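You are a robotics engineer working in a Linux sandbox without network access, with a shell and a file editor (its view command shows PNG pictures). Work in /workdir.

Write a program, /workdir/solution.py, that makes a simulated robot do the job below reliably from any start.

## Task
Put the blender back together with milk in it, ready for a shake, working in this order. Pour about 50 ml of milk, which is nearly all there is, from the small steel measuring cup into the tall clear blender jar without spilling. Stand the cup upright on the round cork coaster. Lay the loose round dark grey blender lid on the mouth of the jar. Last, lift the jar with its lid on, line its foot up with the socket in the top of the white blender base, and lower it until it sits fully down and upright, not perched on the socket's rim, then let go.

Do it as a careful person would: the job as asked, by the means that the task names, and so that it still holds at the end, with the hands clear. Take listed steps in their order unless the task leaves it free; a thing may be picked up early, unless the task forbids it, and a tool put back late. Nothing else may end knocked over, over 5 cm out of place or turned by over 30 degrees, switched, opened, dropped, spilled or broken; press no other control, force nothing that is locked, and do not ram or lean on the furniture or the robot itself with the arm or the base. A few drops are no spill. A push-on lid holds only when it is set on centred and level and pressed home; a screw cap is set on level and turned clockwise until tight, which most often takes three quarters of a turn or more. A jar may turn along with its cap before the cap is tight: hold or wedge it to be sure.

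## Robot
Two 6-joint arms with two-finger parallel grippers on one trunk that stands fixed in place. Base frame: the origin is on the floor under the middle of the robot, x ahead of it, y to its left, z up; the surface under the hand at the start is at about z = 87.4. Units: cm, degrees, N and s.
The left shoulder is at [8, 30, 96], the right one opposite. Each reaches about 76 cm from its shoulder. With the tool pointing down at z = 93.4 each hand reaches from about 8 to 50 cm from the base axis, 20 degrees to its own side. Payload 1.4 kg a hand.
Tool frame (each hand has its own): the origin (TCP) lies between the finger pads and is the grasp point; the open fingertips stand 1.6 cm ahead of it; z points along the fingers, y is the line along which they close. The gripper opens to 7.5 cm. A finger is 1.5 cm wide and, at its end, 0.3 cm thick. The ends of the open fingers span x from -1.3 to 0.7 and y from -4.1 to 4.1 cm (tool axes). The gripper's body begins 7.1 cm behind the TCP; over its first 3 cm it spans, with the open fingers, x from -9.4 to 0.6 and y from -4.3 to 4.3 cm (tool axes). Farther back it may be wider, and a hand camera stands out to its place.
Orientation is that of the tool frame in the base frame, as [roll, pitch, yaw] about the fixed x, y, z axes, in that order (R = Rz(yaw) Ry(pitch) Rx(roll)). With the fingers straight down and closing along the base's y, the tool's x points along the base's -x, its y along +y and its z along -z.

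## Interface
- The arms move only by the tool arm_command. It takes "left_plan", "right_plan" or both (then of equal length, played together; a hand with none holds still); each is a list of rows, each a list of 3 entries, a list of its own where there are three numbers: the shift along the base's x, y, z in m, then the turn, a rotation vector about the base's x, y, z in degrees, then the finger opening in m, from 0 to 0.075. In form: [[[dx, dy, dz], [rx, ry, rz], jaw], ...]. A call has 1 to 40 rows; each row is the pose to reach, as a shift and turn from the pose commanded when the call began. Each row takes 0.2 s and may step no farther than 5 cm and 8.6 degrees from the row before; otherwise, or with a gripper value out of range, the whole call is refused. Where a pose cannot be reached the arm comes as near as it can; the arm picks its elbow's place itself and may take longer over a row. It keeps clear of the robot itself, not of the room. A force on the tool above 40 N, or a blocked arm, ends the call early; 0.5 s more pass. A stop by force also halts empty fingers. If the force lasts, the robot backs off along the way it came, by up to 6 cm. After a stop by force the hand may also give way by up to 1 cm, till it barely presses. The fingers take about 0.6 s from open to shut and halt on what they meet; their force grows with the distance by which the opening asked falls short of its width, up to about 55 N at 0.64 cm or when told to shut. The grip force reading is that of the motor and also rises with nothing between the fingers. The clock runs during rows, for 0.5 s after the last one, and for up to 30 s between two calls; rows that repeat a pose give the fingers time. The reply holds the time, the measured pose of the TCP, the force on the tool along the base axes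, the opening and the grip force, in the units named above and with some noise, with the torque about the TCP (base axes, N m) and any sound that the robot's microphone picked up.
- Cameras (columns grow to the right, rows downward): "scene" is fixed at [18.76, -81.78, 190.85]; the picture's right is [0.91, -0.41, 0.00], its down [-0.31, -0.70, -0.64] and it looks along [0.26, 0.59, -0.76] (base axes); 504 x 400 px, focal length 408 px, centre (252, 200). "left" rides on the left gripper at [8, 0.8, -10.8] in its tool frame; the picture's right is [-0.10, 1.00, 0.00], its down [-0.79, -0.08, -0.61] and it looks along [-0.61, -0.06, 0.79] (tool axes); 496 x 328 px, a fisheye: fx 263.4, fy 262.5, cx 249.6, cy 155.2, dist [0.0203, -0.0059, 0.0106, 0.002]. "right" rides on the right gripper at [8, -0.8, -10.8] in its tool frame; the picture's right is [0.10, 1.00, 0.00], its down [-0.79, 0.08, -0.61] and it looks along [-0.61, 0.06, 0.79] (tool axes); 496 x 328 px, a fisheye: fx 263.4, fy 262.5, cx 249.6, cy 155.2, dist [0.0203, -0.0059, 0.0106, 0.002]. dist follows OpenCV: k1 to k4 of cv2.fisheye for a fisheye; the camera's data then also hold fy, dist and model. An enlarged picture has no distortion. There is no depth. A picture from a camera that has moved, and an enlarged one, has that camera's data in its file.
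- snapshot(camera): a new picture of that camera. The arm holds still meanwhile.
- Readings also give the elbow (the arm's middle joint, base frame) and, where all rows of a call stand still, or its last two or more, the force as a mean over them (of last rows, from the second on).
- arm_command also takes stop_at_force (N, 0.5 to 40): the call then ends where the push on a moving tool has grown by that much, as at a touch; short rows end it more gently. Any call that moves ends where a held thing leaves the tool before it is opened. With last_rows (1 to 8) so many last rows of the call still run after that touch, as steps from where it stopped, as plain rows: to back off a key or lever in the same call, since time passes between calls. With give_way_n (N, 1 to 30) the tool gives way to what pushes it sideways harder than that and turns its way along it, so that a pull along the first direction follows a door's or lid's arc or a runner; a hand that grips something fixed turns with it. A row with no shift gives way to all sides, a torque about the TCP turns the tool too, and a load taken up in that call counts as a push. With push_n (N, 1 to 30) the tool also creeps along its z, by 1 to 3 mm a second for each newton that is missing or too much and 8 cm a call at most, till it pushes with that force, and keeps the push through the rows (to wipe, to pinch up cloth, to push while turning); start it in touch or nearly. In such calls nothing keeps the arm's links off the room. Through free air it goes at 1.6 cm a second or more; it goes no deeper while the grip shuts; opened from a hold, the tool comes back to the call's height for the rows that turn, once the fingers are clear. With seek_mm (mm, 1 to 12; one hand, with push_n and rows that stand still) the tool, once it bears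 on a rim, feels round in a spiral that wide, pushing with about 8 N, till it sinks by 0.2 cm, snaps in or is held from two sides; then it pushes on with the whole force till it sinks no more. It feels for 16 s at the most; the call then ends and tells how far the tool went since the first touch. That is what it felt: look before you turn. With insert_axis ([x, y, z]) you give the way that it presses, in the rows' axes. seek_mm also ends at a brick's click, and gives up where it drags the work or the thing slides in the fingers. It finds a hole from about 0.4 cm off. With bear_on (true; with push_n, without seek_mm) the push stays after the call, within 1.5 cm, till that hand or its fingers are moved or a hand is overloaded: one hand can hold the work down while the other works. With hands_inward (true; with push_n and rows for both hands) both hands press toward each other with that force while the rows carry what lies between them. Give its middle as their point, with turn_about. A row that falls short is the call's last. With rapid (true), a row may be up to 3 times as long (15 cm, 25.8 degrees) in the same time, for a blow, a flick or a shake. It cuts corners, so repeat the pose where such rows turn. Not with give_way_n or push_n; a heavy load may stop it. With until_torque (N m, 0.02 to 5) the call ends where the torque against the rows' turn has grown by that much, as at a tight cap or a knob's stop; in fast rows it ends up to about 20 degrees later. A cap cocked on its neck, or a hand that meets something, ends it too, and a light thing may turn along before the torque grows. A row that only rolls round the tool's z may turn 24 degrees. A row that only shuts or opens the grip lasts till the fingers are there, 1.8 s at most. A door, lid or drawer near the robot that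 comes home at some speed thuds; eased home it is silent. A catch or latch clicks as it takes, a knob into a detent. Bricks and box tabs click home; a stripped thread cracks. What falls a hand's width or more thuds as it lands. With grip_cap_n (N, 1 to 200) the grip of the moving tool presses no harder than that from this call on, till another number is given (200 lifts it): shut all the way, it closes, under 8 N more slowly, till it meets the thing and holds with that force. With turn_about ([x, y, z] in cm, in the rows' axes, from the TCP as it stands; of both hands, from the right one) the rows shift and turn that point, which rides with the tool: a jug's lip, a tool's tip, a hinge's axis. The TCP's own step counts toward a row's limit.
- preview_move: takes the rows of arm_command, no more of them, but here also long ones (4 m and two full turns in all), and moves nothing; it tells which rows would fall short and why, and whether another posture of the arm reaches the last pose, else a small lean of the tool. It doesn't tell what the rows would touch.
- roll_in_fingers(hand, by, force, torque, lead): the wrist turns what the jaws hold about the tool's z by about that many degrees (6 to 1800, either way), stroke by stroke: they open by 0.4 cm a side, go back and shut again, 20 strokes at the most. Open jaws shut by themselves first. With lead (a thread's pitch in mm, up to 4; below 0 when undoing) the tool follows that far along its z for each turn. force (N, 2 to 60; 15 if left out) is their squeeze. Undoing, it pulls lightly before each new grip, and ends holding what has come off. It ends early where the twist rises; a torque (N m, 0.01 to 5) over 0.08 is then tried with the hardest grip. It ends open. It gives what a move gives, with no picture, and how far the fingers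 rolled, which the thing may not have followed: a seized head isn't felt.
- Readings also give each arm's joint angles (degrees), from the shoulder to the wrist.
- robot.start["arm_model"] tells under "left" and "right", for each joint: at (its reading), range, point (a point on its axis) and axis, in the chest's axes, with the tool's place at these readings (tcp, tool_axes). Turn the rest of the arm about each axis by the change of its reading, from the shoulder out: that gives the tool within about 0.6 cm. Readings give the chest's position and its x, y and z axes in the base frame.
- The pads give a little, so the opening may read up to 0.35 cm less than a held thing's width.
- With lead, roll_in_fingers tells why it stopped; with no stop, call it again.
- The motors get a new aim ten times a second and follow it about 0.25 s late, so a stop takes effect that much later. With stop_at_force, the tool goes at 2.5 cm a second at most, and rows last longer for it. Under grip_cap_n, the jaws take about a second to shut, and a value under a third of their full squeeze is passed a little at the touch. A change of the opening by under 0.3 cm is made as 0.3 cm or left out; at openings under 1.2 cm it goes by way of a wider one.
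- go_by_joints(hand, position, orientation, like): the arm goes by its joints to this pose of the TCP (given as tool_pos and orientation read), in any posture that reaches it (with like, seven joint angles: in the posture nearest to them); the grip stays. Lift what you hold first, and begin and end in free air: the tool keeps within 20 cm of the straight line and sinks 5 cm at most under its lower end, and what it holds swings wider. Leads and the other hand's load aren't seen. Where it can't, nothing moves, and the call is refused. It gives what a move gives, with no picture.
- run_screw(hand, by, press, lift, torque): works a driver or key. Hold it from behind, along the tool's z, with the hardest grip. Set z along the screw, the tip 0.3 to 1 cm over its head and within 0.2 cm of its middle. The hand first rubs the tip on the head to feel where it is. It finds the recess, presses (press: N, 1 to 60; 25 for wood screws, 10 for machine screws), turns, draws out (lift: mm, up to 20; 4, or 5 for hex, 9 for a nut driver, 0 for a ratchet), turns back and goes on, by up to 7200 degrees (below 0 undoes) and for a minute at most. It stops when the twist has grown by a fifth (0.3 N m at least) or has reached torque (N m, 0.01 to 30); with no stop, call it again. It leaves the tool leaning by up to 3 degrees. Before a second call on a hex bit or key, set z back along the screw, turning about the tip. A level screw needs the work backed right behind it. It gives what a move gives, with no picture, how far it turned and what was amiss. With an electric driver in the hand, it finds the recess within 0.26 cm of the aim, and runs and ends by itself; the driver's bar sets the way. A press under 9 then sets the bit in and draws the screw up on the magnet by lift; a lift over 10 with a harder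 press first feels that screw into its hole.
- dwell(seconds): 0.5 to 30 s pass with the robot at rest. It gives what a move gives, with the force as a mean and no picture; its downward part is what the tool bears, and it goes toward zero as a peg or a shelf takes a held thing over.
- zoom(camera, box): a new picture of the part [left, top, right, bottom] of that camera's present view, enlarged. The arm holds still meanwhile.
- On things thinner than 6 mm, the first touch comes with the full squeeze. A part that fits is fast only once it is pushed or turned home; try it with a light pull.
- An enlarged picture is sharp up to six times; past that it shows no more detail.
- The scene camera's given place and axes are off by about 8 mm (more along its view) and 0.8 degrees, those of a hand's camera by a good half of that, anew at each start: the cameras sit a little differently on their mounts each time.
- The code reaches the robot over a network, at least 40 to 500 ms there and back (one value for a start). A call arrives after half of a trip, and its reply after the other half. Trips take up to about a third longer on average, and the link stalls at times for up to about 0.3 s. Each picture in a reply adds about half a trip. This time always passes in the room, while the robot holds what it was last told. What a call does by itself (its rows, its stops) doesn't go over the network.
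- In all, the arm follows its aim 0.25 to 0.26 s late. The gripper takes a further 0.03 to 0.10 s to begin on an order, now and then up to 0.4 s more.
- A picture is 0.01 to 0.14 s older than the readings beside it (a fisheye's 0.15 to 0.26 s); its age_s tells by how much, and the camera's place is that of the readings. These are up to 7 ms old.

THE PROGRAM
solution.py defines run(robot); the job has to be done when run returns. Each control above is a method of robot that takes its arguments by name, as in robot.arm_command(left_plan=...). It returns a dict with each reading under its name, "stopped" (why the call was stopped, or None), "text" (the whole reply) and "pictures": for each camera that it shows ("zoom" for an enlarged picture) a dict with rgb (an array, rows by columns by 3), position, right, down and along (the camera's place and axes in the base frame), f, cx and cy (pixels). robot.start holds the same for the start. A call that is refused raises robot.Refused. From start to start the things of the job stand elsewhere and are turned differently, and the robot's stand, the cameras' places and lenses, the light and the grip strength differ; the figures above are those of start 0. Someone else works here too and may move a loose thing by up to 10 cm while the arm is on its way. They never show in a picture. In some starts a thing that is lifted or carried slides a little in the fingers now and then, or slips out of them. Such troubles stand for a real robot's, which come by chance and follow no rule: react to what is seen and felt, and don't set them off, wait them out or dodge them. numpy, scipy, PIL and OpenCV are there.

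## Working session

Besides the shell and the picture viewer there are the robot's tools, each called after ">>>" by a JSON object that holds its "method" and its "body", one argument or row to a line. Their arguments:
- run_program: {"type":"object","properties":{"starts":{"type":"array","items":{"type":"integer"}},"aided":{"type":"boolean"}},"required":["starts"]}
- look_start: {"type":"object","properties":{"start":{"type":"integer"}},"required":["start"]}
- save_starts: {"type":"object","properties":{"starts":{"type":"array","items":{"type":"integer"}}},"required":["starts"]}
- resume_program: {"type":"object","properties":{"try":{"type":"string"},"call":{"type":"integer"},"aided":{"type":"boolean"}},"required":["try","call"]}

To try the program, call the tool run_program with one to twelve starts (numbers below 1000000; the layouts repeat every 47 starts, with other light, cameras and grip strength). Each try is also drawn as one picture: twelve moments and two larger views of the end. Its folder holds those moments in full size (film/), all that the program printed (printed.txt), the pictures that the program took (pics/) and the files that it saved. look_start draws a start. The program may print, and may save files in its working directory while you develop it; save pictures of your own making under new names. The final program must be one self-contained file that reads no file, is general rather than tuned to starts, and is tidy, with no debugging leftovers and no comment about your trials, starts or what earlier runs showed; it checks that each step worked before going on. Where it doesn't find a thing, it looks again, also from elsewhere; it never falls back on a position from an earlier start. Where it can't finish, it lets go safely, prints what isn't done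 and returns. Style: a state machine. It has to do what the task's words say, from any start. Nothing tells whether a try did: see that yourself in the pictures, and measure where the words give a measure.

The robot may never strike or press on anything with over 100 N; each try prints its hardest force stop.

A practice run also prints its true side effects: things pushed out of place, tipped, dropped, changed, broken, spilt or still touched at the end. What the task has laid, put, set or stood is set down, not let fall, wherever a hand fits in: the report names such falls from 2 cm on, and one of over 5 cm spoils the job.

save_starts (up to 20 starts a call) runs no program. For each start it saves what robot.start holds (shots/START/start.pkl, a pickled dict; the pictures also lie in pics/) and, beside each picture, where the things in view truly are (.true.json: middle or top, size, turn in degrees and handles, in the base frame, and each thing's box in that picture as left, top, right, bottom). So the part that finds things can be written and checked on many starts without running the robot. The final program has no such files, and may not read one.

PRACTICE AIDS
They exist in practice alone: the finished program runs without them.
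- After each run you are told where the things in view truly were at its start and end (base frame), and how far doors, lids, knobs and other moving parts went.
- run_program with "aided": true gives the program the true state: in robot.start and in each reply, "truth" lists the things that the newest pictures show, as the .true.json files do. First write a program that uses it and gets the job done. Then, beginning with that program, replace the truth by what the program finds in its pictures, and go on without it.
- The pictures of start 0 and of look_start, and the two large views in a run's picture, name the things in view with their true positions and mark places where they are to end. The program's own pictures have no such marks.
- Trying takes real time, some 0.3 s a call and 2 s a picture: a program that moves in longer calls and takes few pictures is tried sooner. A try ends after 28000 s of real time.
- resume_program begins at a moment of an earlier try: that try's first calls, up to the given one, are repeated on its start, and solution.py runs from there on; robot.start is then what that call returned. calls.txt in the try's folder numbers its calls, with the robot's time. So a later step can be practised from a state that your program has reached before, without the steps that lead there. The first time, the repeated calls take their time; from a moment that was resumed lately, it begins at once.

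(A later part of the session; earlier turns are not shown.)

>>> {"method": "run_program", "body": {
  "starts": [503,496,504,505,506,507,508,509,510,511,512,513],
  "aided": true
}}

```text
start 503: the program ran to its end; ended at 831 s after 544 calls; force stops 0; side effects: none; picture: runs/061_start503/film.png
truly, at the start (base frame, cm): measuring cup middle [44.5, -21.6, 94.0], turned 37.0 degrees; blender jar middle [48.8, 1.8, 102.4], turned -175.0 degrees; cork coaster middle [52.1, 23.2, 91.6], turned -19.0 degrees; blender jar lid middle [50.0, -40.0, 93.5], turned -180.0 degrees; blender base jar seat top [76.5, -16.5, 104.9], turned -80.0 degrees; knotted salt sachet middle [47.5, 48.5, 95.5], turned 180.0 degrees; pot cupboard right door middle [39.9, 37.1, 48.7], turned to 0.0 degrees (shut 0.0, open 100.0); kettle switch middle [69.4, -31.0, 95.2], turned to 0.0 degrees (shut 0.0, open 14.0); broccoli floret middle [70.2, 20.8, 100.8], turned -107.0 degrees; broccoli floret middle [68.2, 18.7, 105.2], turned -104.0 degrees; broccoli floret middle [68.3, 15.1, 101.3], turned -31.0 degrees; crumpled freezer bag middle [57.0, 64.0, 93.1], turned 180.0 degrees; blender base dial middle [66.7, -18.2, 98.4], turned to 0.0 degrees (shut 0.0, open 140.0); coffee carafe middle [46.1, -76.3, 104.2], turned 138.0 degrees; broccoli floret middle [71.4, 13.5, 96.0], turned -87.0 degrees
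truly, at the end (base frame, cm): measuring cup middle [48.6, 25.2, 94.5], turned 150.0 degrees; blender jar middle [75.1, -18.6, 115.9], turned 59.0 degrees; cork coaster middle [52.2, 23.2, 91.6], turned -19.0 degrees; blender jar lid middle [76.4, -16.4, 128.4], turned -178.0 degrees; aluminium dutch pot lid middle [-7.3, -66.5, 104.8], turned -155.0 degrees; aluminium dutch pot middle [-7.3, -66.5, 97.7], turned -155.0 degrees; coffee carafe middle [46.1, -76.3, 104.2], turned 138.0 degrees
truly, parts that move: pot cupboard right door turns from 0 (shut) to 100 (open) degrees: 0 at the start, 0 to 0 on the way, 0 at the end; kettle switch turns from 0 (shut) to 14 (open) degrees: 0 at the start, 0 to 0 on the way, 0 at the end; blender base dial turns from 0 (shut) to 140 (open) degrees: 0 at the start, 0 to 0 on the way, 0 at the end; coffee maker brew button slides from 0 (shut) to 3 (open) mm: -0 at the start, -0 to -0 on the way, -0 at the end; toaster cancel button slides from 0 (shut) to 2 (open) mm: -0 at the start, -0 to -0 on the way, -0 at the end; toaster browning dial turns from 0 (shut) to 250 (open) degrees: 100 at the start, 100 to 100 on the way, 100 at the end; kettle lid turns from 0 (shut) to 82 (open) degrees: -0 at the start, -0 to -0 on the way, -0 at the end; breakfast top drawer slides from 0 (shut) to 400 (open) mm: 0 at the start, 0 to 0 on the way, 0 at the end
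take_cup: the cup is not where the hand went for it
take_cup: stopped in row 5 (left hand): the held thing left the tool; the commanded pose is now the measured one
stand_cup: the cup has slid in the fingers
About 51 of 66 ml are in the jar.
place_jar: the jar has slid in the fingers
place_jar: the jar has slid in the fingers
The blender is ready.

start 496: the program ran to its end; ended at 611 s after 461 calls; force stops 0; side effects: none; picture: runs/061_start496/film.png
truly, at the start (base frame, cm): measuring cup middle [42.4, -20.3, 94.0], turned 64.0 degrees; blender jar middle [54.6, 0.0, 102.4], turned 180.0 degrees; cork coaster middle [41.6, 25.1, 91.6], turned 156.0 degrees; blender jar lid middle [50.0, -40.0, 93.5], turned -180.0 degrees; blender base jar seat top [76.5, -16.5, 104.9], turned -80.0 degrees; knotted salt sachet middle [47.5, 48.5, 95.5], turned 180.0 degrees; kettle switch middle [69.4, -31.0, 95.2], turned to 0.0 degrees (shut 0.0, open 14.0); pot cupboard right door middle [39.9, 37.1, 48.7], turned to 0.0 degrees (shut 0.0, open 100.0); broccoli floret middle [68.2, 18.7, 105.2], turned -104.0 degrees; broccoli floret middle [68.3, 15.1, 101.3], turned -31.0 degrees; broccoli floret middle [70.7, 17.2, 97.1], turned 115.0 degrees; crumpled freezer bag middle [57.0, 64.0, 93.1], turned 180.0 degrees; blender base dial middle [66.7, -18.2, 98.4], turned to 0.0 degrees (shut 0.0, open 140.0); broccoli floret middle [71.4, 13.5, 96.0], turned -87.0 degrees; broccoli floret middle [70.0, 10.7, 98.8], turned 165.0 degrees
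truly, at the end (base frame, cm): measuring cup middle [38.8, 28.4, 94.5], turned 133.0 degrees; blender jar middle [75.3, -18.7, 115.9], turned 59.0 degrees; cork coaster middle [41.7, 25.1, 91.6], turned 156.0 degrees; blender jar lid middle [76.7, -16.4, 128.4], turned -152.0 degrees; aluminium dutch pot middle [-7.3, -66.5, 97.7], turned -155.0 degrees; aluminium dutch pot lid middle [-7.3, -66.5, 104.8], turned -155.0 degrees; knotted salt sachet middle [47.5, 48.5, 95.5], turned 180.0 degrees
truly, parts that move: kettle switch turns from 0 (shut) to 14 (open) degrees: 0 at the start, 0 to 0 on the way, 0 at the end; pot cupboard right door turns from 0 (shut) to 100 (open) degrees: 0 at the start, 0 to 0 on the way, 0 at the end; blender base dial turns from 0 (shut) to 140 (open) degrees: 0 at the start, 0 to 0 on the way, 0 at the end; breakfast top drawer slides from 0 (shut) to 400 (open) mm: 0 at the start, 0 to 0 on the way, 0 at the end; coffee maker brew button slides from 0 (shut) to 3 (open) mm: -0 at the start, -0 to -0 on the way, -0 at the end; kettle lid turns from 0 (shut) to 82 (open) degrees: -0 at the start, -0 to -0 on the way, -0 at the end; toaster cancel button slides from 0 (shut) to 2 (open) mm: -0 at the start, -0 to -0 on the way, -0 at the end; toaster browning dial turns from 0 (shut) to 250 (open) degrees: 100 at the start, 100 to 100 on the way, 100 at the end
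calibrate: the cup has moved
take_cup: the cup is not where the hand went for it
About 52 of 67 ml are in the jar.
The blender is ready.

start 504: the program ran to its end; ended at 594 s after 413 calls; force stops 0; side effects: none; picture: runs/061_start504/film.png
truly, at the start (base frame, cm): measuring cup middle [48.8, -22.4, 94.0], turned 175.0 degrees; blender jar middle [48.1, -4.1, 102.4], turned 14.0 degrees; cork coaster middle [50.9, 13.6, 91.6], turned 129.0 degrees; blender jar lid middle [50.0, -50.0, 93.5], turned -180.0 degrees; blender base jar seat top [76.5, -26.5, 104.9], turned -80.0 degrees; knotted salt sachet middle [47.5, 38.5, 95.5], turned 180.0 degrees; crumpled freezer bag middle [57.0, 54.0, 93.1], turned 180.0 degrees; blender base dial middle [66.7, -28.2, 98.4], turned to 0.0 degrees (shut 0.0, open 140.0); breakfast top drawer middle [57.8, -11.7, 70.4], slid to 0.0 (shut 0.0, open 40.0); small cutting board middle [56.0, 58.5, 91.6], turned -180.0 degrees; kettle switch middle [69.4, -41.0, 95.2], turned to 0.0 degrees (shut 0.0, open 14.0); pot cupboard right door middle [39.9, 27.1, 48.7], turned to 0.0 degrees (shut 0.0, open 100.0)
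truly, at the end (base frame, cm): measuring cup middle [47.1, 12.5, 94.5], turned -166.0 degrees; blender jar middle [74.6, -28.1, 115.9], turned 44.0 degrees; cork coaster middle [51.1, 13.8, 91.6], turned 128.0 degrees; blender jar lid middle [76.5, -26.3, 128.4], turned -98.0 degrees; blender base jar seat top [76.5, -26.5, 104.9], turned -80.0 degrees; aluminium dutch pot middle [-7.3, -76.5, 97.7], turned -155.0 degrees; aluminium dutch pot lid middle [-7.3, -76.5, 104.8], turned -155.0 degrees
truly, parts that move: blender base dial turns from 0 (shut) to 140 (open) degrees: 0 at the start, 0 to 0 on the way, 0 at the end; breakfast top drawer slides from 0 (shut) to 400 (open) mm: 0 at the start, 0 to 0 on the way, 0 at the end; kettle switch turns from 0 (shut) to 14 (open) degrees: 0 at the start, 0 to 0 on the way, 0 at the end; pot cupboard right door turns from 0 (shut) to 100 (open) degrees: 0 at the start, 0 to 0 on the way, 0 at the end; toaster cancel button slides from 0 (shut) to 2 (open) mm: -0 at the start, -0 to -0 on the way, -0 at the end; kettle lid turns from 0 (shut) to 82 (open) degrees: -0 at the start, -0 to -0 on the way, -0 at the end; toaster browning dial turns from 0 (shut) to 250 (open) degrees: 100 at the start, 100 to 100 on the way, 100 at the end; coffee maker brew button slides from 0 (shut) to 3 (open) mm: -0 at the start, -0 to -0 on the way, -0 at the end
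About 50 of 64 ml are in the jar.
lay_lid: stopped in row 6 (right hand): the held thing left the tool; the commanded pose is now the measured one
The blender is ready.

start 505: the program ran to its end; ended at 913 s after 494 calls; force stops 0; side effects: none; picture: runs/061_start505/film.png
truly, at the start (base frame, cm): measuring cup middle [47.8, -18.4, 94.0], turned 95.0 degrees; blender jar middle [54.6, 0.0, 102.4], turned 180.0 degrees; cork coaster middle [48.6, 15.3, 91.6], turned -54.0 degrees; blender jar lid middle [50.0, -40.0, 93.5], turned -180.0 degrees; blender base jar seat top [76.5, -16.5, 104.9], turned -80.0 degrees; knotted salt sachet middle [47.5, 48.5, 95.5], turned 180.0 degrees; blender base dial middle [66.7, -18.2, 98.4], turned to 0.0 degrees (shut 0.0, open 140.0); kettle switch middle [69.4, -31.0, 95.2], turned to 0.0 degrees (shut 0.0, open 14.0); pot cupboard right door middle [39.9, 37.1, 48.7], turned to 0.0 degrees (shut 0.0, open 100.0); broccoli floret middle [70.2, 20.8, 100.8], turned -107.0 degrees; broccoli floret middle [68.2, 18.7, 105.2], turned -104.0 degrees; broccoli floret middle [68.3, 15.1, 101.3], turned -31.0 degrees; crumpled freezer bag middle [57.0, 64.0, 93.1], turned 180.0 degrees; breakfast top drawer middle [57.8, -1.7, 70.4], slid to 0.0 (shut 0.0, open 40.0); broccoli floret middle [71.4, 13.5, 96.0], turned -87.0 degrees
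truly, at the end (base frame, cm): measuring cup middle [46.3, 18.9, 94.5], turned 122.0 degrees; blender jar middle [75.1, -18.7, 115.9], turned 61.0 degrees; cork coaster middle [48.7, 15.3, 91.6], turned -54.0 degrees; blender jar lid middle [76.4, -16.4, 128.4], turned -147.0 degrees; blender base jar seat top [76.5, -16.5, 104.9], turned -80.0 degrees; aluminium dutch pot middle [-7.3, -66.5, 97.7], turned -155.0 degrees; aluminium dutch pot lid middle [-7.3, -66.5, 104.8], turned -155.0 degrees
truly, parts that move: blender base dial turns from 0 (shut) to 140 (open) degrees: 0 at the start, 0 to 0 on the way, 0 at the end; kettle switch turns from 0 (shut) to 14 (open) degrees: 0 at the start, 0 to 0 on the way, 0 at the end; pot cupboard right door turns from 0 (shut) to 100 (open) degrees: 0 at the start, 0 to 0 on the way, 0 at the end; breakfast top drawer slides from 0 (shut) to 400 (open) mm: 0 at the start, 0 to 0 on the way, 0 at the end; coffee maker brew button slides from 0 (shut) to 3 (open) mm: -0 at the start, -0 to -0 on the way, -0 at the end; toaster cancel button slides from 0 (shut) to 2 (open) mm: -0 at the start, -0 to -0 on the way, -0 at the end; kettle lid turns from 0 (shut) to 82 (open) degrees: -0 at the start, -0 to -0 on the way, -0 at the end; toaster browning dial turns from 0 (shut) to 250 (open) degrees: 100 at the start, 100 to 100 on the way, 100 at the end
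take_cup: the cup is not where the hand went for it
take_cup: the fingers did not close on the cup as they should
About 53 of 68 ml are in the jar.
The blender is ready.

start 506: the program ran to its end; ended at 563 s after 415 calls; force stops 0; side effects: none; picture: runs/061_start506/film.png
truly, at the start (base frame, cm): measuring cup middle [51.5, -32.3, 94.0], turned -93.0 degrees; blender jar middle [44.7, -10.1, 102.4], turned -180.0 degrees; cork coaster middle [44.1, 8.4, 91.6], turned 11.0 degrees; blender jar lid middle [50.0, -50.0, 93.5], turned -180.0 degrees; blender base jar seat top [76.5, -26.5, 104.9], turned -80.0 degrees; knotted salt sachet middle [47.5, 38.5, 95.5], turned 180.0 degrees; crumpled freezer bag middle [57.0, 54.0, 93.1], turned 180.0 degrees; blender base dial middle [66.7, -28.2, 98.4], turned to 0.0 degrees (shut 0.0, open 140.0); breakfast top drawer middle [57.8, -11.7, 70.4], slid to 0.0 (shut 0.0, open 40.0); small cutting board middle [56.0, 58.5, 91.6], turned -180.0 degrees; kettle switch middle [69.4, -41.0, 95.2], turned to 0.0 degrees (shut 0.0, open 14.0); pot cupboard right door middle [39.9, 27.1, 48.7], turned to 0.0 degrees (shut 0.0, open 100.0)
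truly, at the end (base frame, cm): measuring cup middle [40.5, 7.9, 94.5], turned -166.0 degrees; blender jar middle [75.3, -24.3, 115.9], turned -60.0 degrees; cork coaster middle [44.3, 8.7, 91.6], turned 11.0 degrees; blender jar lid middle [76.7, -26.5, 128.4], turned -136.0 degrees; knotted salt sachet middle [47.5, 38.5, 95.5], turned 180.0 degrees; aluminium dutch pot lid middle [-7.3, -76.5, 104.8], turned -155.0 degrees; aluminium dutch pot middle [-7.3, -76.5, 97.7], turned -155.0 degrees; crumpled freezer bag middle [57.0, 54.0, 93.1], turned 180.0 degrees; small cutting board middle [56.0, 58.5, 91.6], turned -180.0 degrees
truly, parts that move: blender base dial turns from 0 (shut) to 140 (open) degrees: 0 at the start, 0 to 0 on the way, 0 at the end; breakfast top drawer slides from 0 (shut) to 400 (open) mm: 0 at the start, 0 to 0 on the way, 0 at the end; kettle switch turns from 0 (shut) to 14 (open) degrees: 0 at the start, 0 to 0 on the way, 0 at the end; pot cupboard right door turns from 0 (shut) to 100 (open) degrees: 0 at the start, 0 to 0 on the way, 0 at the end; kettle lid turns from 0 (shut) to 82 (open) degrees: -0 at the start, -0 to -0 on the way, -0 at the end; toaster cancel button slides from 0 (shut) to 2 (open) mm: -0 at the start, -0 to -0 on the way, -0 at the end; toaster browning dial turns from 0 (shut) to 250 (open) degrees: 100 at the start, 100 to 100 on the way, 100 at the end; coffee maker brew button slides from 0 (shut) to 3 (open) mm: -0 at the start, -0 to -0 on the way, -0 at the end
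About 51 of 67 ml are in the jar.
The blender is ready.

start 507: the program ran to its end; ended at 1494 s after 1100 calls; force stops 0; side effects: coaster was pushed out of place; picture: runs/061_start507/film.png
truly, at the start (base frame, cm): measuring cup middle [50.2, -24.1, 94.0], turned -19.0 degrees; blender jar middle [43.8, -3.7, 102.4], turned -91.0 degrees; cork coaster middle [46.7, 20.0, 91.6], turned 137.0 degrees; blender jar lid middle [50.0, -40.0, 93.5], turned -180.0 degrees; blender base jar seat top [76.5, -16.5, 104.9], turned -80.0 degrees; knotted salt sachet middle [47.5, 48.5, 95.5], turned 180.0 degrees; blender base dial middle [66.7, -18.2, 98.4], turned to 0.0 degrees (shut 0.0, open 140.0); kettle switch middle [69.4, -31.0, 95.2], turned to 0.0 degrees (shut 0.0, open 14.0); pot cupboard right door middle [39.9, 37.1, 48.7], turned to 0.0 degrees (shut 0.0, open 100.0); broccoli floret middle [68.2, 18.7, 105.2], turned -104.0 degrees; broccoli floret middle [68.3, 15.1, 101.3], turned -31.0 degrees; crumpled freezer bag middle [57.0, 64.0, 93.1], turned 180.0 degrees; breakfast top drawer middle [57.8, -1.7, 70.4], slid to 0.0 (shut 0.0, open 40.0); broccoli floret middle [71.4, 13.5, 96.0], turned -87.0 degrees
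truly, at the end (base frame, cm): measuring cup middle [37.8, 11.0, 94.5], turned -150.0 degrees; blender jar middle [74.1, -15.1, 115.9], turned -30.0 degrees; cork coaster middle [41.9, 13.6, 91.6], turned 123.0 degrees; blender jar lid middle [76.4, -16.4, 128.4], turned 178.0 degrees; aluminium dutch pot lid middle [-7.3, -66.5, 104.8], turned -155.0 degrees; aluminium dutch pot middle [-7.3, -66.5, 97.7], turned -155.0 degrees; knotted salt sachet middle [47.5, 48.5, 95.5], turned 180.0 degrees; coffee maker brew button middle [41.0, -70.0, 118.6], slid to -0.0 (shut 0.0, open 0.3); coffee carafe middle [46.1, -76.3, 104.2], turned 138.0 degrees
truly, parts that move: blender base dial turns from 0 (shut) to 140 (open) degrees: 0 at the start, 0 to 0 on the way, 0 at the end; kettle switch turns from 0 (shut) to 14 (open) degrees: 0 at the start, 0 to 0 on the way, 0 at the end; pot cupboard right door turns from 0 (shut) to 100 (open) degrees: 0 at the start, 0 to 0 on the way, 0 at the end; breakfast top drawer slides from 0 (shut) to 400 (open) mm: 0 at the start, 0 to 0 on the way, 0 at the end; coffee maker brew button slides from 0 (shut) to 3 (open) mm: -0 at the start, -0 to -0 on the way, -0 at the end; kettle lid turns from 0 (shut) to 82 (open) degrees: -0 at the start, -0 to -0 on the way, -0 at the end; toaster cancel button slides from 0 (shut) to 2 (open) mm: -0 at the start, -0 to -0 on the way, -0 at the end; toaster browning dial turns from 0 (shut) to 250 (open) degrees: 100 at the start, 100 to 100 on the way, 100 at the end
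stand_cup: the cup came to rest too high
stand_cup: the cup came to rest too high
stand_cup: the coaster has moved
stand_cup: the coaster has moved
free_hand: the cup has slid in the fingers
free_hand: the cup has slid in the fingers
stand_cup: the cup came to rest too high
stand_cup: the cup came to rest too high
stand_cup: the coaster has moved
stand_cup: the cup came to rest too high
free_hand: the coaster has moved
free_hand: the cup has slid in the fingers
free_hand: the coaster has moved
free_hand: the cup has slid in the fingers
stand_cup: the cup stands off the middle of the coaster
About 51 of 76 ml are in the jar.
seat_jar: the closed jar has slid in the fingers
seat_jar: the closed jar has slid in the fingers
take_jar: the closed jar has slid in the fingers
take_jar: the closed jar has slid in the fingers
free_hand: the closed jar has slid in the fingers
free_hand: the closed jar has slid in the fingers
The blender is ready.

start 508: the program ran to its end; ended at 595 s after 444 calls; force stops 0; side effects: none; picture: runs/061_start508/film.png
truly, at the start (base frame, cm): measuring cup middle [45.4, -21.1, 94.0], turned -145.0 degrees; blender jar middle [42.6, 12.1, 102.4], turned -88.0 degrees; cork coaster middle [45.5, 28.7, 91.6], turned 6.0 degrees; blender jar lid middle [50.0, -40.0, 93.5], turned -180.0 degrees; blender base jar seat top [76.5, -16.5, 104.9], turned -80.0 degrees; knotted salt sachet middle [47.5, 48.5, 95.5], turned 180.0 degrees; kettle switch middle [69.4, -31.0, 95.2], turned to 0.0 degrees (shut 0.0, open 14.0); pot cupboard right door middle [39.9, 37.1, 48.7], turned to 0.0 degrees (shut 0.0, open 100.0); broccoli floret middle [68.2, 18.7, 105.2], turned -104.0 degrees; broccoli floret middle [68.3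, 15.1, 101.3], turned -31.0 degrees; broccoli floret middle [70.7, 17.2, 97.1], turned 115.0 degrees; blender base dial middle [66.7, -18.2, 98.4], turned to 0.0 degrees (shut 0.0, open 140.0); crumpled freezer bag middle [57.0, 64.0, 93.1], turned 180.0 degrees; coffee carafe middle [46.1, -76.3, 104.2], turned 138.0 degrees; broccoli floret middle [71.4, 13.5, 96.0], turned -87.0 degrees; broccoli floret middle [70.0, 10.7, 98.8], turned 165.0 degrees
truly, at the end (base frame, cm): measuring cup middle [42.0, 30.9, 94.5], turned 148.0 degrees; blender jar middle [74.5, -14.7, 115.9], turned -45.0 degrees; cork coaster middle [45.5, 28.7, 91.6], turned 6.0 degrees; blender jar lid middle [76.3, -16.5, 128.4], turned -77.0 degrees; aluminium dutch pot lid middle [-7.3, -66.5, 104.8], turned -155.0 degrees; aluminium dutch pot middle [-7.3, -66.5, 97.7], turned -155.0 degrees; knotted salt sachet middle [47.5, 48.5, 95.5], turned 180.0 degrees
truly, parts that move: kettle switch turns from 0 (shut) to 14 (open) degrees: 0 at the start, 0 to 0 on the way, 0 at the end; pot cupboard right door turns from 0 (shut) to 100 (open) degrees: 0 at the start, 0 to 0 on the way, 0 at the end; blender base dial turns from 0 (shut) to 140 (open) degrees: 0 at the start, 0 to 0 on the way, 0 at the end; coffee maker brew button slides from 0 (shut) to 3 (open) mm: -0 at the start, -0 to -0 on the way, -0 at the end; kettle lid turns from 0 (shut) to 82 (open) degrees: -0 at the start, -0 to -0 on the way, -0 at the end; toaster lever slides from 0 (shut) to 74 (open) mm: -0 at the start, -0 to -0 on the way, -0 at the end; breakfast top drawer slides from 0 (shut) to 400 (open) mm: 0 at the start, 0 to 0 on the way, 0 at the end; toaster cancel button slides from 0 (shut) to 2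 (open) mm: -0 at the start, -0 to -0 on the way, -0 at the end
About 51 of 60 ml are in the jar.
inspect: the closed jar has moved
The blender is ready.

start 509: the program ran to its end; ended at 746 s after 451 calls; force stops 1, the hardest at 40 N; side effects: none; picture: runs/061_start509/film.png
truly, at the start (base frame, cm): measuring cup middle [47.9, -28.8, 94.0], turned -79.0 degrees; blender jar middle [49.3, -10.2, 102.4], turned 175.0 degrees; cork coaster middle [44.2, 8.1, 91.6], turned 16.0 degrees; blender jar lid middle [50.0, -50.0, 93.5], turned -180.0 degrees; blender base jar seat top [76.5, -26.5, 104.9], turned -80.0 degrees; knotted salt sachet middle [47.5, 38.5, 95.5], turned 180.0 degrees; crumpled freezer bag middle [57.0, 54.0, 93.1], turned 180.0 degrees; blender base dial middle [66.7, -28.2, 98.4], turned to 0.0 degrees (shut 0.0, open 140.0); breakfast top drawer middle [57.8, -11.7, 70.4], slid to 0.0 (shut 0.0, open 40.0); small cutting board middle [56.0, 58.5, 91.6], turned -180.0 degrees; kettle switch middle [69.4, -41.0, 95.2], turned to 0.0 degrees (shut 0.0, open 14.0); pot cupboard right door middle [39.9, 27.1, 48.7], turned to 0.0 degrees (shut 0.0, open 100.0)
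truly, at the end (base frame, cm): measuring cup middle [40.6, 7.4, 94.5], turned -165.0 degrees; blender jar middle [74.5, -28.3, 115.9], turned 44.0 degrees; cork coaster middle [44.2, 8.2, 91.6], turned 16.0 degrees; blender jar lid middle [76.3, -26.5, 128.4], turned -134.0 degrees; blender base jar seat top [76.5, -26.5, 104.9], turned -80.0 degrees; knotted salt sachet middle [47.5, 38.5, 95.5], turned 180.0 degrees; aluminium dutch pot lid middle [-7.3, -76.5, 104.8], turned -155.0 degrees; aluminium dutch pot middle [-7.3, -76.5, 97.7], turned -155.0 degrees
truly, parts that move: blender base dial turns from 0 (shut) to 140 (open) degrees: 0 at the start, 0 to 0 on the way, 0 at the end; breakfast top drawer slides from 0 (shut) to 400 (open) mm: 0 at the start, 0 to 0 on the way, 0 at the end; kettle switch turns from 0 (shut) to 14 (open) degrees: 0 at the start, 0 to 0 on the way, 0 at the end; pot cupboard right door turns from 0 (shut) to 100 (open) degrees: 0 at the start, 0 to 0 on the way, 0 at the end; kettle lid turns from 0 (shut) to 82 (open) degrees: -0 at the start, -0 to -0 on the way, -0 at the end; toaster cancel button slides from 0 (shut) to 2 (open) mm: -0 at the start, -0 to -0 on the way, -0 at the end; toaster browning dial turns from 0 (shut) to 250 (open) degrees: 100 at the start, 100 to 100 on the way, 100 at the end; coffee maker brew button slides from 0 (shut) to 3 (open) mm: -0 at the start, -0 to -0 on the way, -0 at the end
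calibrate: stopped (left hand): the force on the tool passed its limit at 40 N (the readings are from after the stop); the commanded pose is now the measured one
About 54 of 65 ml are in the jar.
The blender is ready.

start 510: the program ran to its end; ended at 672 s after 416 calls; force stops 0; side effects: none; picture: runs/061_start510/film.png
truly, at the start (base frame, cm): measuring cup middle [42.9, -26.3, 94.0], turned 88.0 degrees; blender jar middle [46.6, -4.6, 102.4], turned 177.0 degrees; cork coaster middle [45.2, 19.3, 91.6], turned -116.0 degrees; blender jar lid middle [50.0, -45.0, 93.5], turned -180.0 degrees; blender base jar seat top [76.5, -21.5, 104.9], turned -80.0 degrees; knotted salt sachet middle [47.5, 43.5, 95.5], turned 180.0 degrees; crumpled freezer bag middle [57.0, 59.0, 93.1], turned 180.0 degrees; kettle switch middle [69.4, -36.0, 95.2], turned to 0.0 degrees (shut 0.0, open 14.0); pot cupboard right door middle [39.9, 32.1, 48.7], turned to 0.0 degrees (shut 0.0, open 100.0); blender base dial middle [66.7, -23.2, 98.4], turned to 0.0 degrees (shut 0.0, open 140.0); small cutting board middle [56.0, 63.5, 91.6], turned -180.0 degrees; broccoli floret middle [68.2, 13.7, 105.2], turned -104.0 degrees; broccoli floret middle [68.3, 10.1, 101.3], turned -31.0 degrees
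truly, at the end (base frame, cm): measuring cup middle [41.8, 17.8, 94.5], turned -151.0 degrees; blender jar middle [74.6, -19.8, 115.9], turned -46.0 degrees; cork coaster middle [45.2, 19.4, 91.6], turned -116.0 degrees; blender jar lid middle [76.4, -21.6, 128.4], turned -47.0 degrees; knotted salt sachet middle [47.5, 43.5, 95.5], turned 180.0 degrees; aluminium dutch pot middle [-7.3, -71.5, 97.7], turned -155.0 degrees; aluminium dutch pot lid middle [-7.3, -71.5, 104.8], turned -155.0 degrees
truly, parts that move: kettle switch turns from 0 (shut) to 14 (open) degrees: 0 at the start, 0 to 0 on the way, 0 at the end; pot cupboard right door turns from 0 (shut) to 100 (open) degrees: 0 at the start, 0 to 0 on the way, 0 at the end; blender base dial turns from 0 (shut) to 140 (open) degrees: 0 at the start, 0 to 0 on the way, 0 at the end; toaster cancel button slides from 0 (shut) to 2 (open) mm: -0 at the start, -0 to -0 on the way, -0 at the end; kettle lid turns from 0 (shut) to 82 (open) degrees: -0 at the start, -0 to -0 on the way, -0 at the end; toaster browning dial turns from 0 (shut) to 250 (open) degrees: 100 at the start, 100 to 100 on the way, 100 at the end; breakfast top drawer slides from 0 (shut) to 400 (open) mm: 0 at the start, 0 to 0 on the way, 0 at the end; coffee maker brew button slides from 0 (shut) to 3 (open) mm: -0 at the start, -0 to -0 on the way, -0 at the end
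About 51 of 64 ml are in the jar.
The blender is ready.

start 511: the program ran to its end; ended at 827 s after 484 calls; force stops 0; side effects: none; picture: runs/061_start511/film.png
truly, at the start (base frame, cm): measuring cup middle [46.7, -25.1, 94.0], turned -20.0 degrees; blender jar middle [49.6, -5.0, 102.4], turned 180.0 degrees; cork coaster middle [38.2, 23.2, 91.6], turned -119.0 degrees; blender jar lid middle [45.0, -45.0, 93.5], turned -180.0 degrees; blender base jar seat top [71.5, -21.5, 104.9], turned -80.0 degrees; knotted salt sachet middle [42.5, 43.5, 95.5], turned 180.0 degrees; broccoli floret middle [63.2, 13.7, 105.2], turned -104.0 degrees; crumpled freezer bag middle [52.0, 59.0, 93.1], turned 180.0 degrees; broccoli floret middle [63.3, 10.1, 101.3], turned -31.0 degrees; coffee carafe middle [41.1, -81.3, 104.2], turned 138.0 degrees; broccoli floret middle [69.1, 16.6, 102.7], turned 177.0 degrees; small cutting board middle [51.0, 63.5, 91.6], turned -180.0 degrees; broccoli floret middle [67.5, 11.4, 103.8], turned 90.0 degrees; broccoli floret middle [65.0, 5.7, 98.8], turned 165.0 degrees; broccoli floret middle [66.2, 6.6, 103.2], turned -129.0 degrees; kettle switch middle [64.4, -36.0, 95.2], turned to 0.0 degrees (shut 0.0, open 14.0)
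truly, at the end (base frame, cm): measuring cup middle [35.3, 26.0, 94.5], turned 135.0 degrees; blender jar middle [69.8, -23.3, 115.9], turned 45.0 degrees; cork coaster middle [38.5, 23.4, 91.6], turned -119.0 degrees; blender jar lid middle [71.7, -21.5, 128.4], turned -123.0 degrees; knotted salt sachet middle [42.5, 43.5, 95.5], turned 180.0 degrees; aluminium dutch pot lid middle [-12.3, -71.5, 104.8], turned -155.0 degrees; aluminium dutch pot middle [-12.3, -71.5, 97.7], turned -155.0 degrees; crumpled freezer bag middle [52.0, 59.0, 93.1], turned 180.0 degrees; coffee maker brew button middle [36.0, -75.0, 118.6], slid to -0.0 (shut 0.0, open 0.3); small cutting board middle [51.0, 63.5, 91.6], turned -180.0 degrees
truly, parts that move: kettle switch turns from 0 (shut) to 14 (open) degrees: 0 at the start, 0 to 0 on the way, 0 at the end; blender base dial turns from 0 (shut) to 140 (open) degrees: 0 at the start, 0 to 0 on the way, 0 at the end; coffee maker brew button slides from 0 (shut) to 3 (open) mm: -0 at the start, -0 to -0 on the way, -0 at the end; kettle lid turns from 0 (shut) to 82 (open) degrees: -0 at the start, -0 to -0 on the way, -0 at the end; toaster cancel button slides from 0 (shut) to 2 (open) mm: -0 at the start, -0 to -0 on the way, -0 at the end; breakfast top drawer slides from 0 (shut) to 400 (open) mm: 0 at the start, 0 to 0 on the way, 0 at the end; toaster browning dial turns from 0 (shut) to 250 (open) degrees: 100 at the start, 100 to 100 on the way, 100 at the end; toaster lever slides from 0 (shut) to 74 (open) mm: -0 at the start, -0 to -0 on the way, -0 at the end
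stand_cup: the cup stands off the middle of the coaster
About 51 of 65 ml are in the jar.
place_jar: the jar has moved
The blender is ready.

start 512: the program ran to its end; ended at 558 s after 342 calls; force stops 0; side effects: none; picture: runs/061_start512/film.png
truly, at the start (base frame, cm): measuring cup middle [42.5, -24.6, 94.0], turned 164.0 degrees; blender jar middle [49.6, -10.0, 102.4], turned 180.0 degrees; cork coaster middle [42.9, 15.6, 91.6], turned -33.0 degrees; blender jar lid middle [45.0, -50.0, 93.5], turned -180.0 degrees; blender base jar seat top [71.5, -26.5, 104.9], turned -80.0 degrees; knotted salt sachet middle [42.5, 38.5, 95.5], turned 180.0 degrees; crumpled freezer bag middle [52.0, 54.0, 93.1], turned 180.0 degrees; small cutting board middle [51.0, 58.5, 91.6], turned -180.0 degrees; broccoli floret middle [63.2, 8.7, 105.2], turned -104.0 degrees; broccoli floret middle [63.3, 5.1, 101.3], turned -31.0 degrees; kettle switch middle [64.4, -41.0, 95.2], turned to 0.0 degrees (shut 0.0, open 14.0); blender base dial middle [61.7, -28.2, 98.4], turned to 0.0 degrees (shut 0.0, open 140.0); broccoli floret middle [69.1, 11.6, 102.7], turned 177.0 degrees; coffee carafe middle [41.1, -86.3, 104.2], turned 138.0 degrees; broccoli floret middle [67.5, 6.4, 103.8], turned 90.0 degrees
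truly, at the end (base frame, cm): measuring cup middle [39.3, 14.3, 94.5], turned -151.0 degrees; blender jar middle [70.3, -28.7, 115.9], turned 59.0 degrees; cork coaster middle [43.0, 15.8, 91.6], turned -33.0 degrees; blender jar lid middle [71.6, -26.4, 128.4], turned 132.0 degrees; knotted salt sachet middle [42.5, 38.5, 95.5], turned 180.0 degrees; crumpled freezer bag middle [52.0, 54.0, 93.1], turned 180.0 degrees; small cutting board middle [51.0, 58.5, 91.6], turned -180.0 degrees; aluminium dutch pot lid middle [-12.3, -76.5, 104.8], turned -155.0 degrees; aluminium dutch pot middle [-12.3, -76.5, 97.7], turned -155.0 degrees
truly, parts that move: kettle switch turns from 0 (shut) to 14 (open) degrees: 0 at the start, 0 to 0 on the way, 0 at the end; blender base dial turns from 0 (shut) to 140 (open) degrees: 0 at the start, 0 to 0 on the way, 0 at the end; kettle lid turns from 0 (shut) to 82 (open) degrees: -0 at the start, -0 to -0 on the way, -0 at the end; breakfast top drawer slides from 0 (shut) to 400 (open) mm: 0 at the start, 0 to 0 on the way, 0 at the end; coffee maker brew button slides from 0 (shut) to 3 (open) mm: -0 at the start, -0 to -0 on the way, -0 at the end; toaster browning dial turns from 0 (shut) to 250 (open) degrees: 100 at the start, 100 to 100 on the way, 100 at the end; toaster lever slides from 0 (shut) to 74 (open) mm: -0 at the start, -0 to -0 on the way, -0 at the end; toaster cancel button slides from 0 (shut) to 2 (open) mm: -0 at the start, -0 to -0 on the way, -0 at the end
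About 48 of 65 ml are in the jar.
The blender is ready.

start 513: the program ran to its end; ended at 589 s after 450 calls; force stops 0; side effects: none; picture: runs/061_start513/film.png
truly, at the start (base frame, cm): measuring cup middle [47.0, -25.5, 94.0], turned 168.0 degrees; blender jar middle [46.6, -9.0, 102.4], turned -176.0 degrees; cork coaster middle [43.6, 19.1, 91.6], turned -3.0 degrees; blender jar lid middle [50.0, -50.0, 93.5], turned -180.0 degrees; blender base jar seat top [76.5, -26.5, 104.9], turned -80.0 degrees; knotted salt sachet middle [47.5, 38.5, 95.5], turned 180.0 degrees; crumpled freezer bag middle [57.0, 54.0, 93.1], turned 180.0 degrees; blender base dial middle [66.7, -28.2, 98.4], turned to 0.0 degrees (shut 0.0, open 140.0); breakfast top drawer middle [57.8, -11.7, 70.4], slid to 0.0 (shut 0.0, open 40.0); small cutting board middle [56.0, 58.5, 91.6], turned -180.0 degrees; kettle switch middle [69.4, -41.0, 95.2], turned to 0.0 degrees (shut 0.0, open 14.0); pot cupboard right door middle [39.9, 27.1, 48.7], turned to 0.0 degrees (shut 0.0, open 100.0)
truly, at the end (base frame, cm): measuring cup middle [40.7, 21.2, 94.5], turned 134.0 degrees; blender jar middle [74.6, -24.5, 115.9], turned -43.0 degrees; cork coaster middle [43.9, 19.0, 91.6], turned -3.0 degrees; blender jar lid middle [76.5, -26.3, 128.4], turned -30.0 degrees; knotted salt sachet middle [47.5, 38.5, 95.5], turned 180.0 degrees; aluminium dutch pot middle [-7.3, -76.5, 97.7], turned -155.0 degrees; aluminium dutch pot lid middle [-7.3, -76.5, 104.8], turned -155.0 degrees; crumpled freezer bag middle [57.0, 54.0, 93.1], turned 180.0 degrees; small cutting board middle [56.0, 58.5, 91.6], turned -180.0 degrees
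truly, parts that move: blender base dial turns from 0 (shut) to 140 (open) degrees: 0 at the start, 0 to 0 on the way, 0 at the end; breakfast top drawer slides from 0 (shut) to 400 (open) mm: 0 at the start, 0 to 0 on the way, 0 at the end; kettle switch turns from 0 (shut) to 14 (open) degrees: 0 at the start, 0 to 0 on the way, 0 at the end; pot cupboard right door turns from 0 (shut) to 100 (open) degrees: 0 at the start, 0 to 0 on the way, 0 at the end; kettle lid turns from 0 (shut) to 82 (open) degrees: -0 at the start, -0 to -0 on the way, -0 at the end; toaster cancel button slides from 0 (shut) to 2 (open) mm: -0 at the start, -0 to -0 on the way, -0 at the end; toaster browning dial turns from 0 (shut) to 250 (open) degrees: 100 at the start, 100 to 100 on the way, 100 at the end; toaster lever slides from 0 (shut) to 74 (open) mm: -0 at the start, -0 to -0 on the way, -0 at the end
stand_cup: the cup has slid in the fingers
stand_cup: the cup stands off the middle of the coaster
About 49 of 67 ml are in the jar.
The blender is ready.
```

```bash
cd /workdir; grep -v "missing?" runs/061_start507/log.txt | grep "cal \|fit \|refine" | sed -n '1,14p' | cut -c1-200; echo; grep -v "missing?" runs/061_start507/log.txt | grep -m1 -B22 -A14 "too high" | cut -c1-190
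```

```text
  12 #11 fit base (77.03,-15.72,91.40 h0.0 t0.0) d [-0.01 -0.02] sure 1.41 [0.51] TRUE [76.5, -16.5, 104.9] y-80.0 tNone z0 L0
  12 #15 fit jar (43.83,-5.76,91.40 h89.3 t0.0) d [-0.  0.] sure 1.50 [0.4] [0.4] TRUE [43.8, -3.7, 102.4] y-91.0 t0 z91.4 L1
  12 #19 fit cup (46.44,-22.39,91.40 h-18.1 t0.0) d [ 0.07 -0.07] sure 1.79 [0.65] [0.86] TRUE [50.2, -24.1, 94.0] y-19.0 t0 z91.4 L2
  12 #23 fit lid (50.35,-39.71,91.40 h0.0 t0.0) d [-0.02 -0.01] sure 1.67 [0.65] TRUE [50.0, -40.0, 93.5] y-180.0 t0 z91.4 L3
  12 #27 fit coaster (46.61,20.72,91.40 h0.0 t0.0) d [0.04 0.  ] sure 1.54 [0.77] TRUE [46.7, 20.0, 91.6] y137.0 t0 z91.4 L4
 151 #82 refine base True (77.68,-15.76,91.40 h0.0 t0.0) d [-0.1  -0.11  0.  ] [0.61] TRUE [76.5, -16.5, 104.9] y-80.0 tNone z0 L5
 151 #83 refine jar True (44.91,-5.93,91.40 h89.7 t0.0) d [ 0.02 -0.07  0.  ] [0.43] TRUE [43.8, -3.7, 102.4] y-91.0 t0 z91.4 L6
 151 #84 refine cup True (47.43,-22.32,91.40 h-17.7 t0.0) d [-0.09 -0.02  0.  ] [0.65] TRUE [50.2, -24.1, 94.0] y-19.0 t0 z91.4 L7
 151 #85 refine lid True (51.45,-39.52,91.40 h0.0 t0.0) d [ 0.02 -0.07  0.  ] [0.75] TRUE [50.0, -40.0, 93.5] y-180.0 t0 z91.4 L8
 151 #86 refine coaster True (47.53,20.39,91.40 h0.0 t0.0) d [-0.03  0.06  0.  ] [0.77] TRUE [46.7, 20.0, 91.6] y137.0 t0 z91.4 L9
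 151 #86 cal left 8 [-0.3 -0.3  0.1 -2.4  0.9  1.5 -0.4 -0.  -0.   0.1  0.1 -0.2 -0.  -0.4 -0. ]
 151 #86 cal right 8 [-0.1 -0.5 -0.4 -5.9  0.   1.3 -1.3  0.1  0.  -0.6  0.5  0.5 -0.3 -0.5 -0.1]
 154 #88 refine cup True (47.45,-22.32,91.40 h-17.7 t0.0) d [0.02 0.01 0.  ] [0.69] TRUE [50.2, -24.1, 94.0] y-19.0 t0 z91.4 L10
 158 #95 refine cup True (47.52,-22.31,91.40 h-18.4 t0.0) d [0.07 0.   0.  ] [0.46] TRUE [50.2, -24.1, 94.0] y-19.0 t0 z91.4 L12

 221 #143 refine cup True (45.63,-27.39,91.40 h-118.9 t0.0) d [-0.14  0.08  0.  ] [0.49] TRUE [42.2, -31.4, 94.0] y-119.0 t0 z91.4 L22
 221 #144 refine jar False (44.90,-5.93,91.40 h89.7 t0.0) d [0. 0. 0.] [0.16] TRUE [43.8, -3.7, 102.4] y-91.0 t0 z91.4 L23
 226 #147 refine jar True (44.86,-5.91,91.40 h89.3 t0.0) d [-0.05  0.02  0.  ] [0.43] TRUE [43.8, -3.7, 102.4] y-91.0 t0 z91.4 L24
 226 #147 plan cup 0.0 right hdl52 None
 238 #156 see_from cup (45.72,-27.30,91.64 h-118.8 t0.0) d [0.08 0.09 0.24] [0.24 0.53] [0.07 0.61] L25
 243 #159 closed 1.75 F 58.1
 246 #163 held cup (45.55,-27.31,93.80 h-118.1 t1.2) d [ 0.01 -0.07  0.07] [-1.2 -0.5  0.1] [0.34 0.31] w 1.75 F 58.0 TRUE [42.1, -31.3, 96.1] y-119.0 t0 z93.5 L26
 252 #168 == pour real 551 cpu 82 pics 99
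 252 #171 held cup (45.65,-27.34,93.77 h-118.3 t4.3) d [-0.01 -0.01 -0.25] [-4.3  1.   1. ] [0.39 0.3 ] w 1.75 F 58.2 TRUE [42.1, -31.3, 96.2] y-120.0 t2 z93.4 L27
 260 #175 held cup (43.84,-21.94,107.39 h-128.7 t5.1) d [ 0.02 -0.18 -0.05] [-0.7  0.7 -1. ] [0.17 0.25] w 1.75 F 58.6 TRUE [39.8, -25.5, 109.9] y-130.0 t1 z107.1 L28
 266 #179 held cup (41.56,-11.69,115.91 h-141.0 t2.0) d [-0.49 -0.07  0.32] [ 5.7 -2.3 -0.4] [0.34 0.22] w 1.75 F 58.1 TRUE [37.4, -14.4, 118.0] y-142.0 t1 z115.3 L29
 271 #183 held cup (41.14,-1.35,114.72 h-150.0 t2.5) d [-0.35 -0.06 -0.09] [0.6 0.4 0.2] [0.56 0.15] w 1.75 F 58.2 TRUE [36.8, -3.3, 116.7] y-151.0 t0 z114.1 L30
 277 #187 held cup (42.08,1.05,117.05 h-149.7 t34.9) d [ 0.78  0.19 -0.06] [-1.9 -1.4  0.5] [0.   0.34] w 1.75 F 58.3 TRUE [37.6, -2.3, 118.7] y-151.0 t35 z114.2 L31
 284 #190 held cup (40.03,0.59,119.00 h-150.8 t61.2) d [-0.73 -0.36  0.22] [-0.6  0.7 -0.9] [0.6 0.2] w 1.74 F 57.7 TRUE [36.7, -3.0, 119.5] y-151.0 t62 z114.8 L32
 299 #194 == stand_cup real 798 cpu 93 pics 116
 299 #194 plan cup 0.0 right hdl52 None
 299 #197 held cup (42.39,-1.35,114.53 h-149.8 t0.4) d [-0.   -0.08 -0.07] [0.3 0.4 0.4] [0.5  0.19] w 1.74 F 58.0 TRUE [38.1, -3.2, 116.5] y-150.0 t1 z113.8 L33
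 306 #201 held cup (43.05,8.11,114.00 h-143.5 t1.3) d [-0.01  0.1  -0.38] [0.3 0.7 0.6] [0.64 0.11] w 1.74 F 58.3 TRUE [39.0, 5.8, 116.1] y-145.0 t1 z113.4 L34
 311 #205 held cup (45.11,14.53,105.04 h-146.9 t1.2) d [-0.2  -0.76  0.39] [-0.2 -0.6  0. ] [0.62 0.14] w 1.74 F 58.0 TRUE [41.1, 13.0, 106.5] y-148.0 t0 z103.9 L35
 316 #209 held cup (47.23,19.31,94.70 h-149.1 t0.2) d [-0.05 -0.48  0.04] [-0.6 -0.4 -0. ] [0.66 0.14] w 1.74 F 58.3 TRUE [43.3, 18.1, 96.0] y-150.0 t0 z93.3 L36
 316 #211 held cup (47.32,19.23,94.86 h-149.5 t1.0) d [ 0.09 -0.08  0.16] [ 0.4 -0.7 -0.4] [0.63 0.18] w 1.74 F 58.3 TRUE [43.3, 18.1, 96.0] y-150.0 t0 z93.3 L37
 323 #215 held cup (47.50,20.45,94.25 h-150.0 t0.6) d [-0.07 -0.02 -0.17] [-0.5  0.7  0.1] [0.71 0.18] w 1.74 F 57.9 TRUE [43.6, 19.4, 95.6] y-151.0 t1 z92.8 L38
 335 #224 PRINT stand_cup: the cup came to rest too high
 335 #224 == recover real 888 cpu 104 pics 132
 335 #227 refine coaster True (46.78,19.34,91.40 h0.0 t0.0) d [-0.75 -1.05  0.  ] [0.57] TRUE [46.1, 19.4, 91.7] y138.0 t1 z91.4 L41
 336 #228 == stand_cup real 893 cpu 105 pics 135
 336 #228 plan cup 0.0 right hdl52 None
 336 #231 held cup (47.02,20.14,93.28 h-149.4 t1.9) d [ 0.06  0.22 -0.  ] [ 0.5 -0.1  0.2] [0.67 0.16] w 1.74 F 57.7 TRUE [43.1, 18.9, 94.8] y-151.0 t2 z91.8 L42
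 340 #235 held cup (46.63,19.57,93.28 h-149.8 t1.0) d [-0.04  0.06 -0.  ] [0.6 0.3 0.5] [0.67 0.18] w 1.74 F 58.1 TRUE [42.7, 18.4, 94.7] y-151.0 t1 z91.9 L43
 340 #237 held cup (46.64,19.55,93.24 h-149.7 t1.0) d [ 0.01 -0.03 -0.04] [-0.6 -0.   0.1] [0.67 0.15] w 1.74 F 58.1 TRUE [42.7, 18.3, 94.7] y-151.0 t1 z91.9 L44
 350 #244 held cup (46.77,19.13,94.66 h-150.5 t0.8) d [ 0.02 -0.11  0.04] [-0.8 -0.2 -0.3] [0.7  0.14] w 1.74 F 58.4 TRUE [42.7, 18.0, 96.0] y-152.0 t1 z93.3 L45
 366 #256 PRINT stand_cup: the cup came to rest too high
 366 #256 == recover real 958 cpu 112 pics 145
 366 #259 refine coaster False (46.78,19.34,91.40 h0.0 t0.0) d [0. 0. 0.] [-0.05] TRUE [44.8, 17.7, 91.7] y138.0 t0 z91.4 L48
 366 #260 fit coaster (45.44,17.70,91.40 h0.0 t0.0) d [-1.34 -1.64] sure 1.31 [0.66] TRUE [44.8, 17.7, 91.7] y138.0 t0 z91.4 L49
 366 #261 fit coaster (45.45,17.67,91.40 h0.0 t0.0) d [ 0.01 -0.04] sure 1.23 [0.62] TRUE [44.8, 17.7, 91.7] y138.0 t0 z91.4 L50
 368 #262 == stand_cup real 966 cpu 113 pics 150
```

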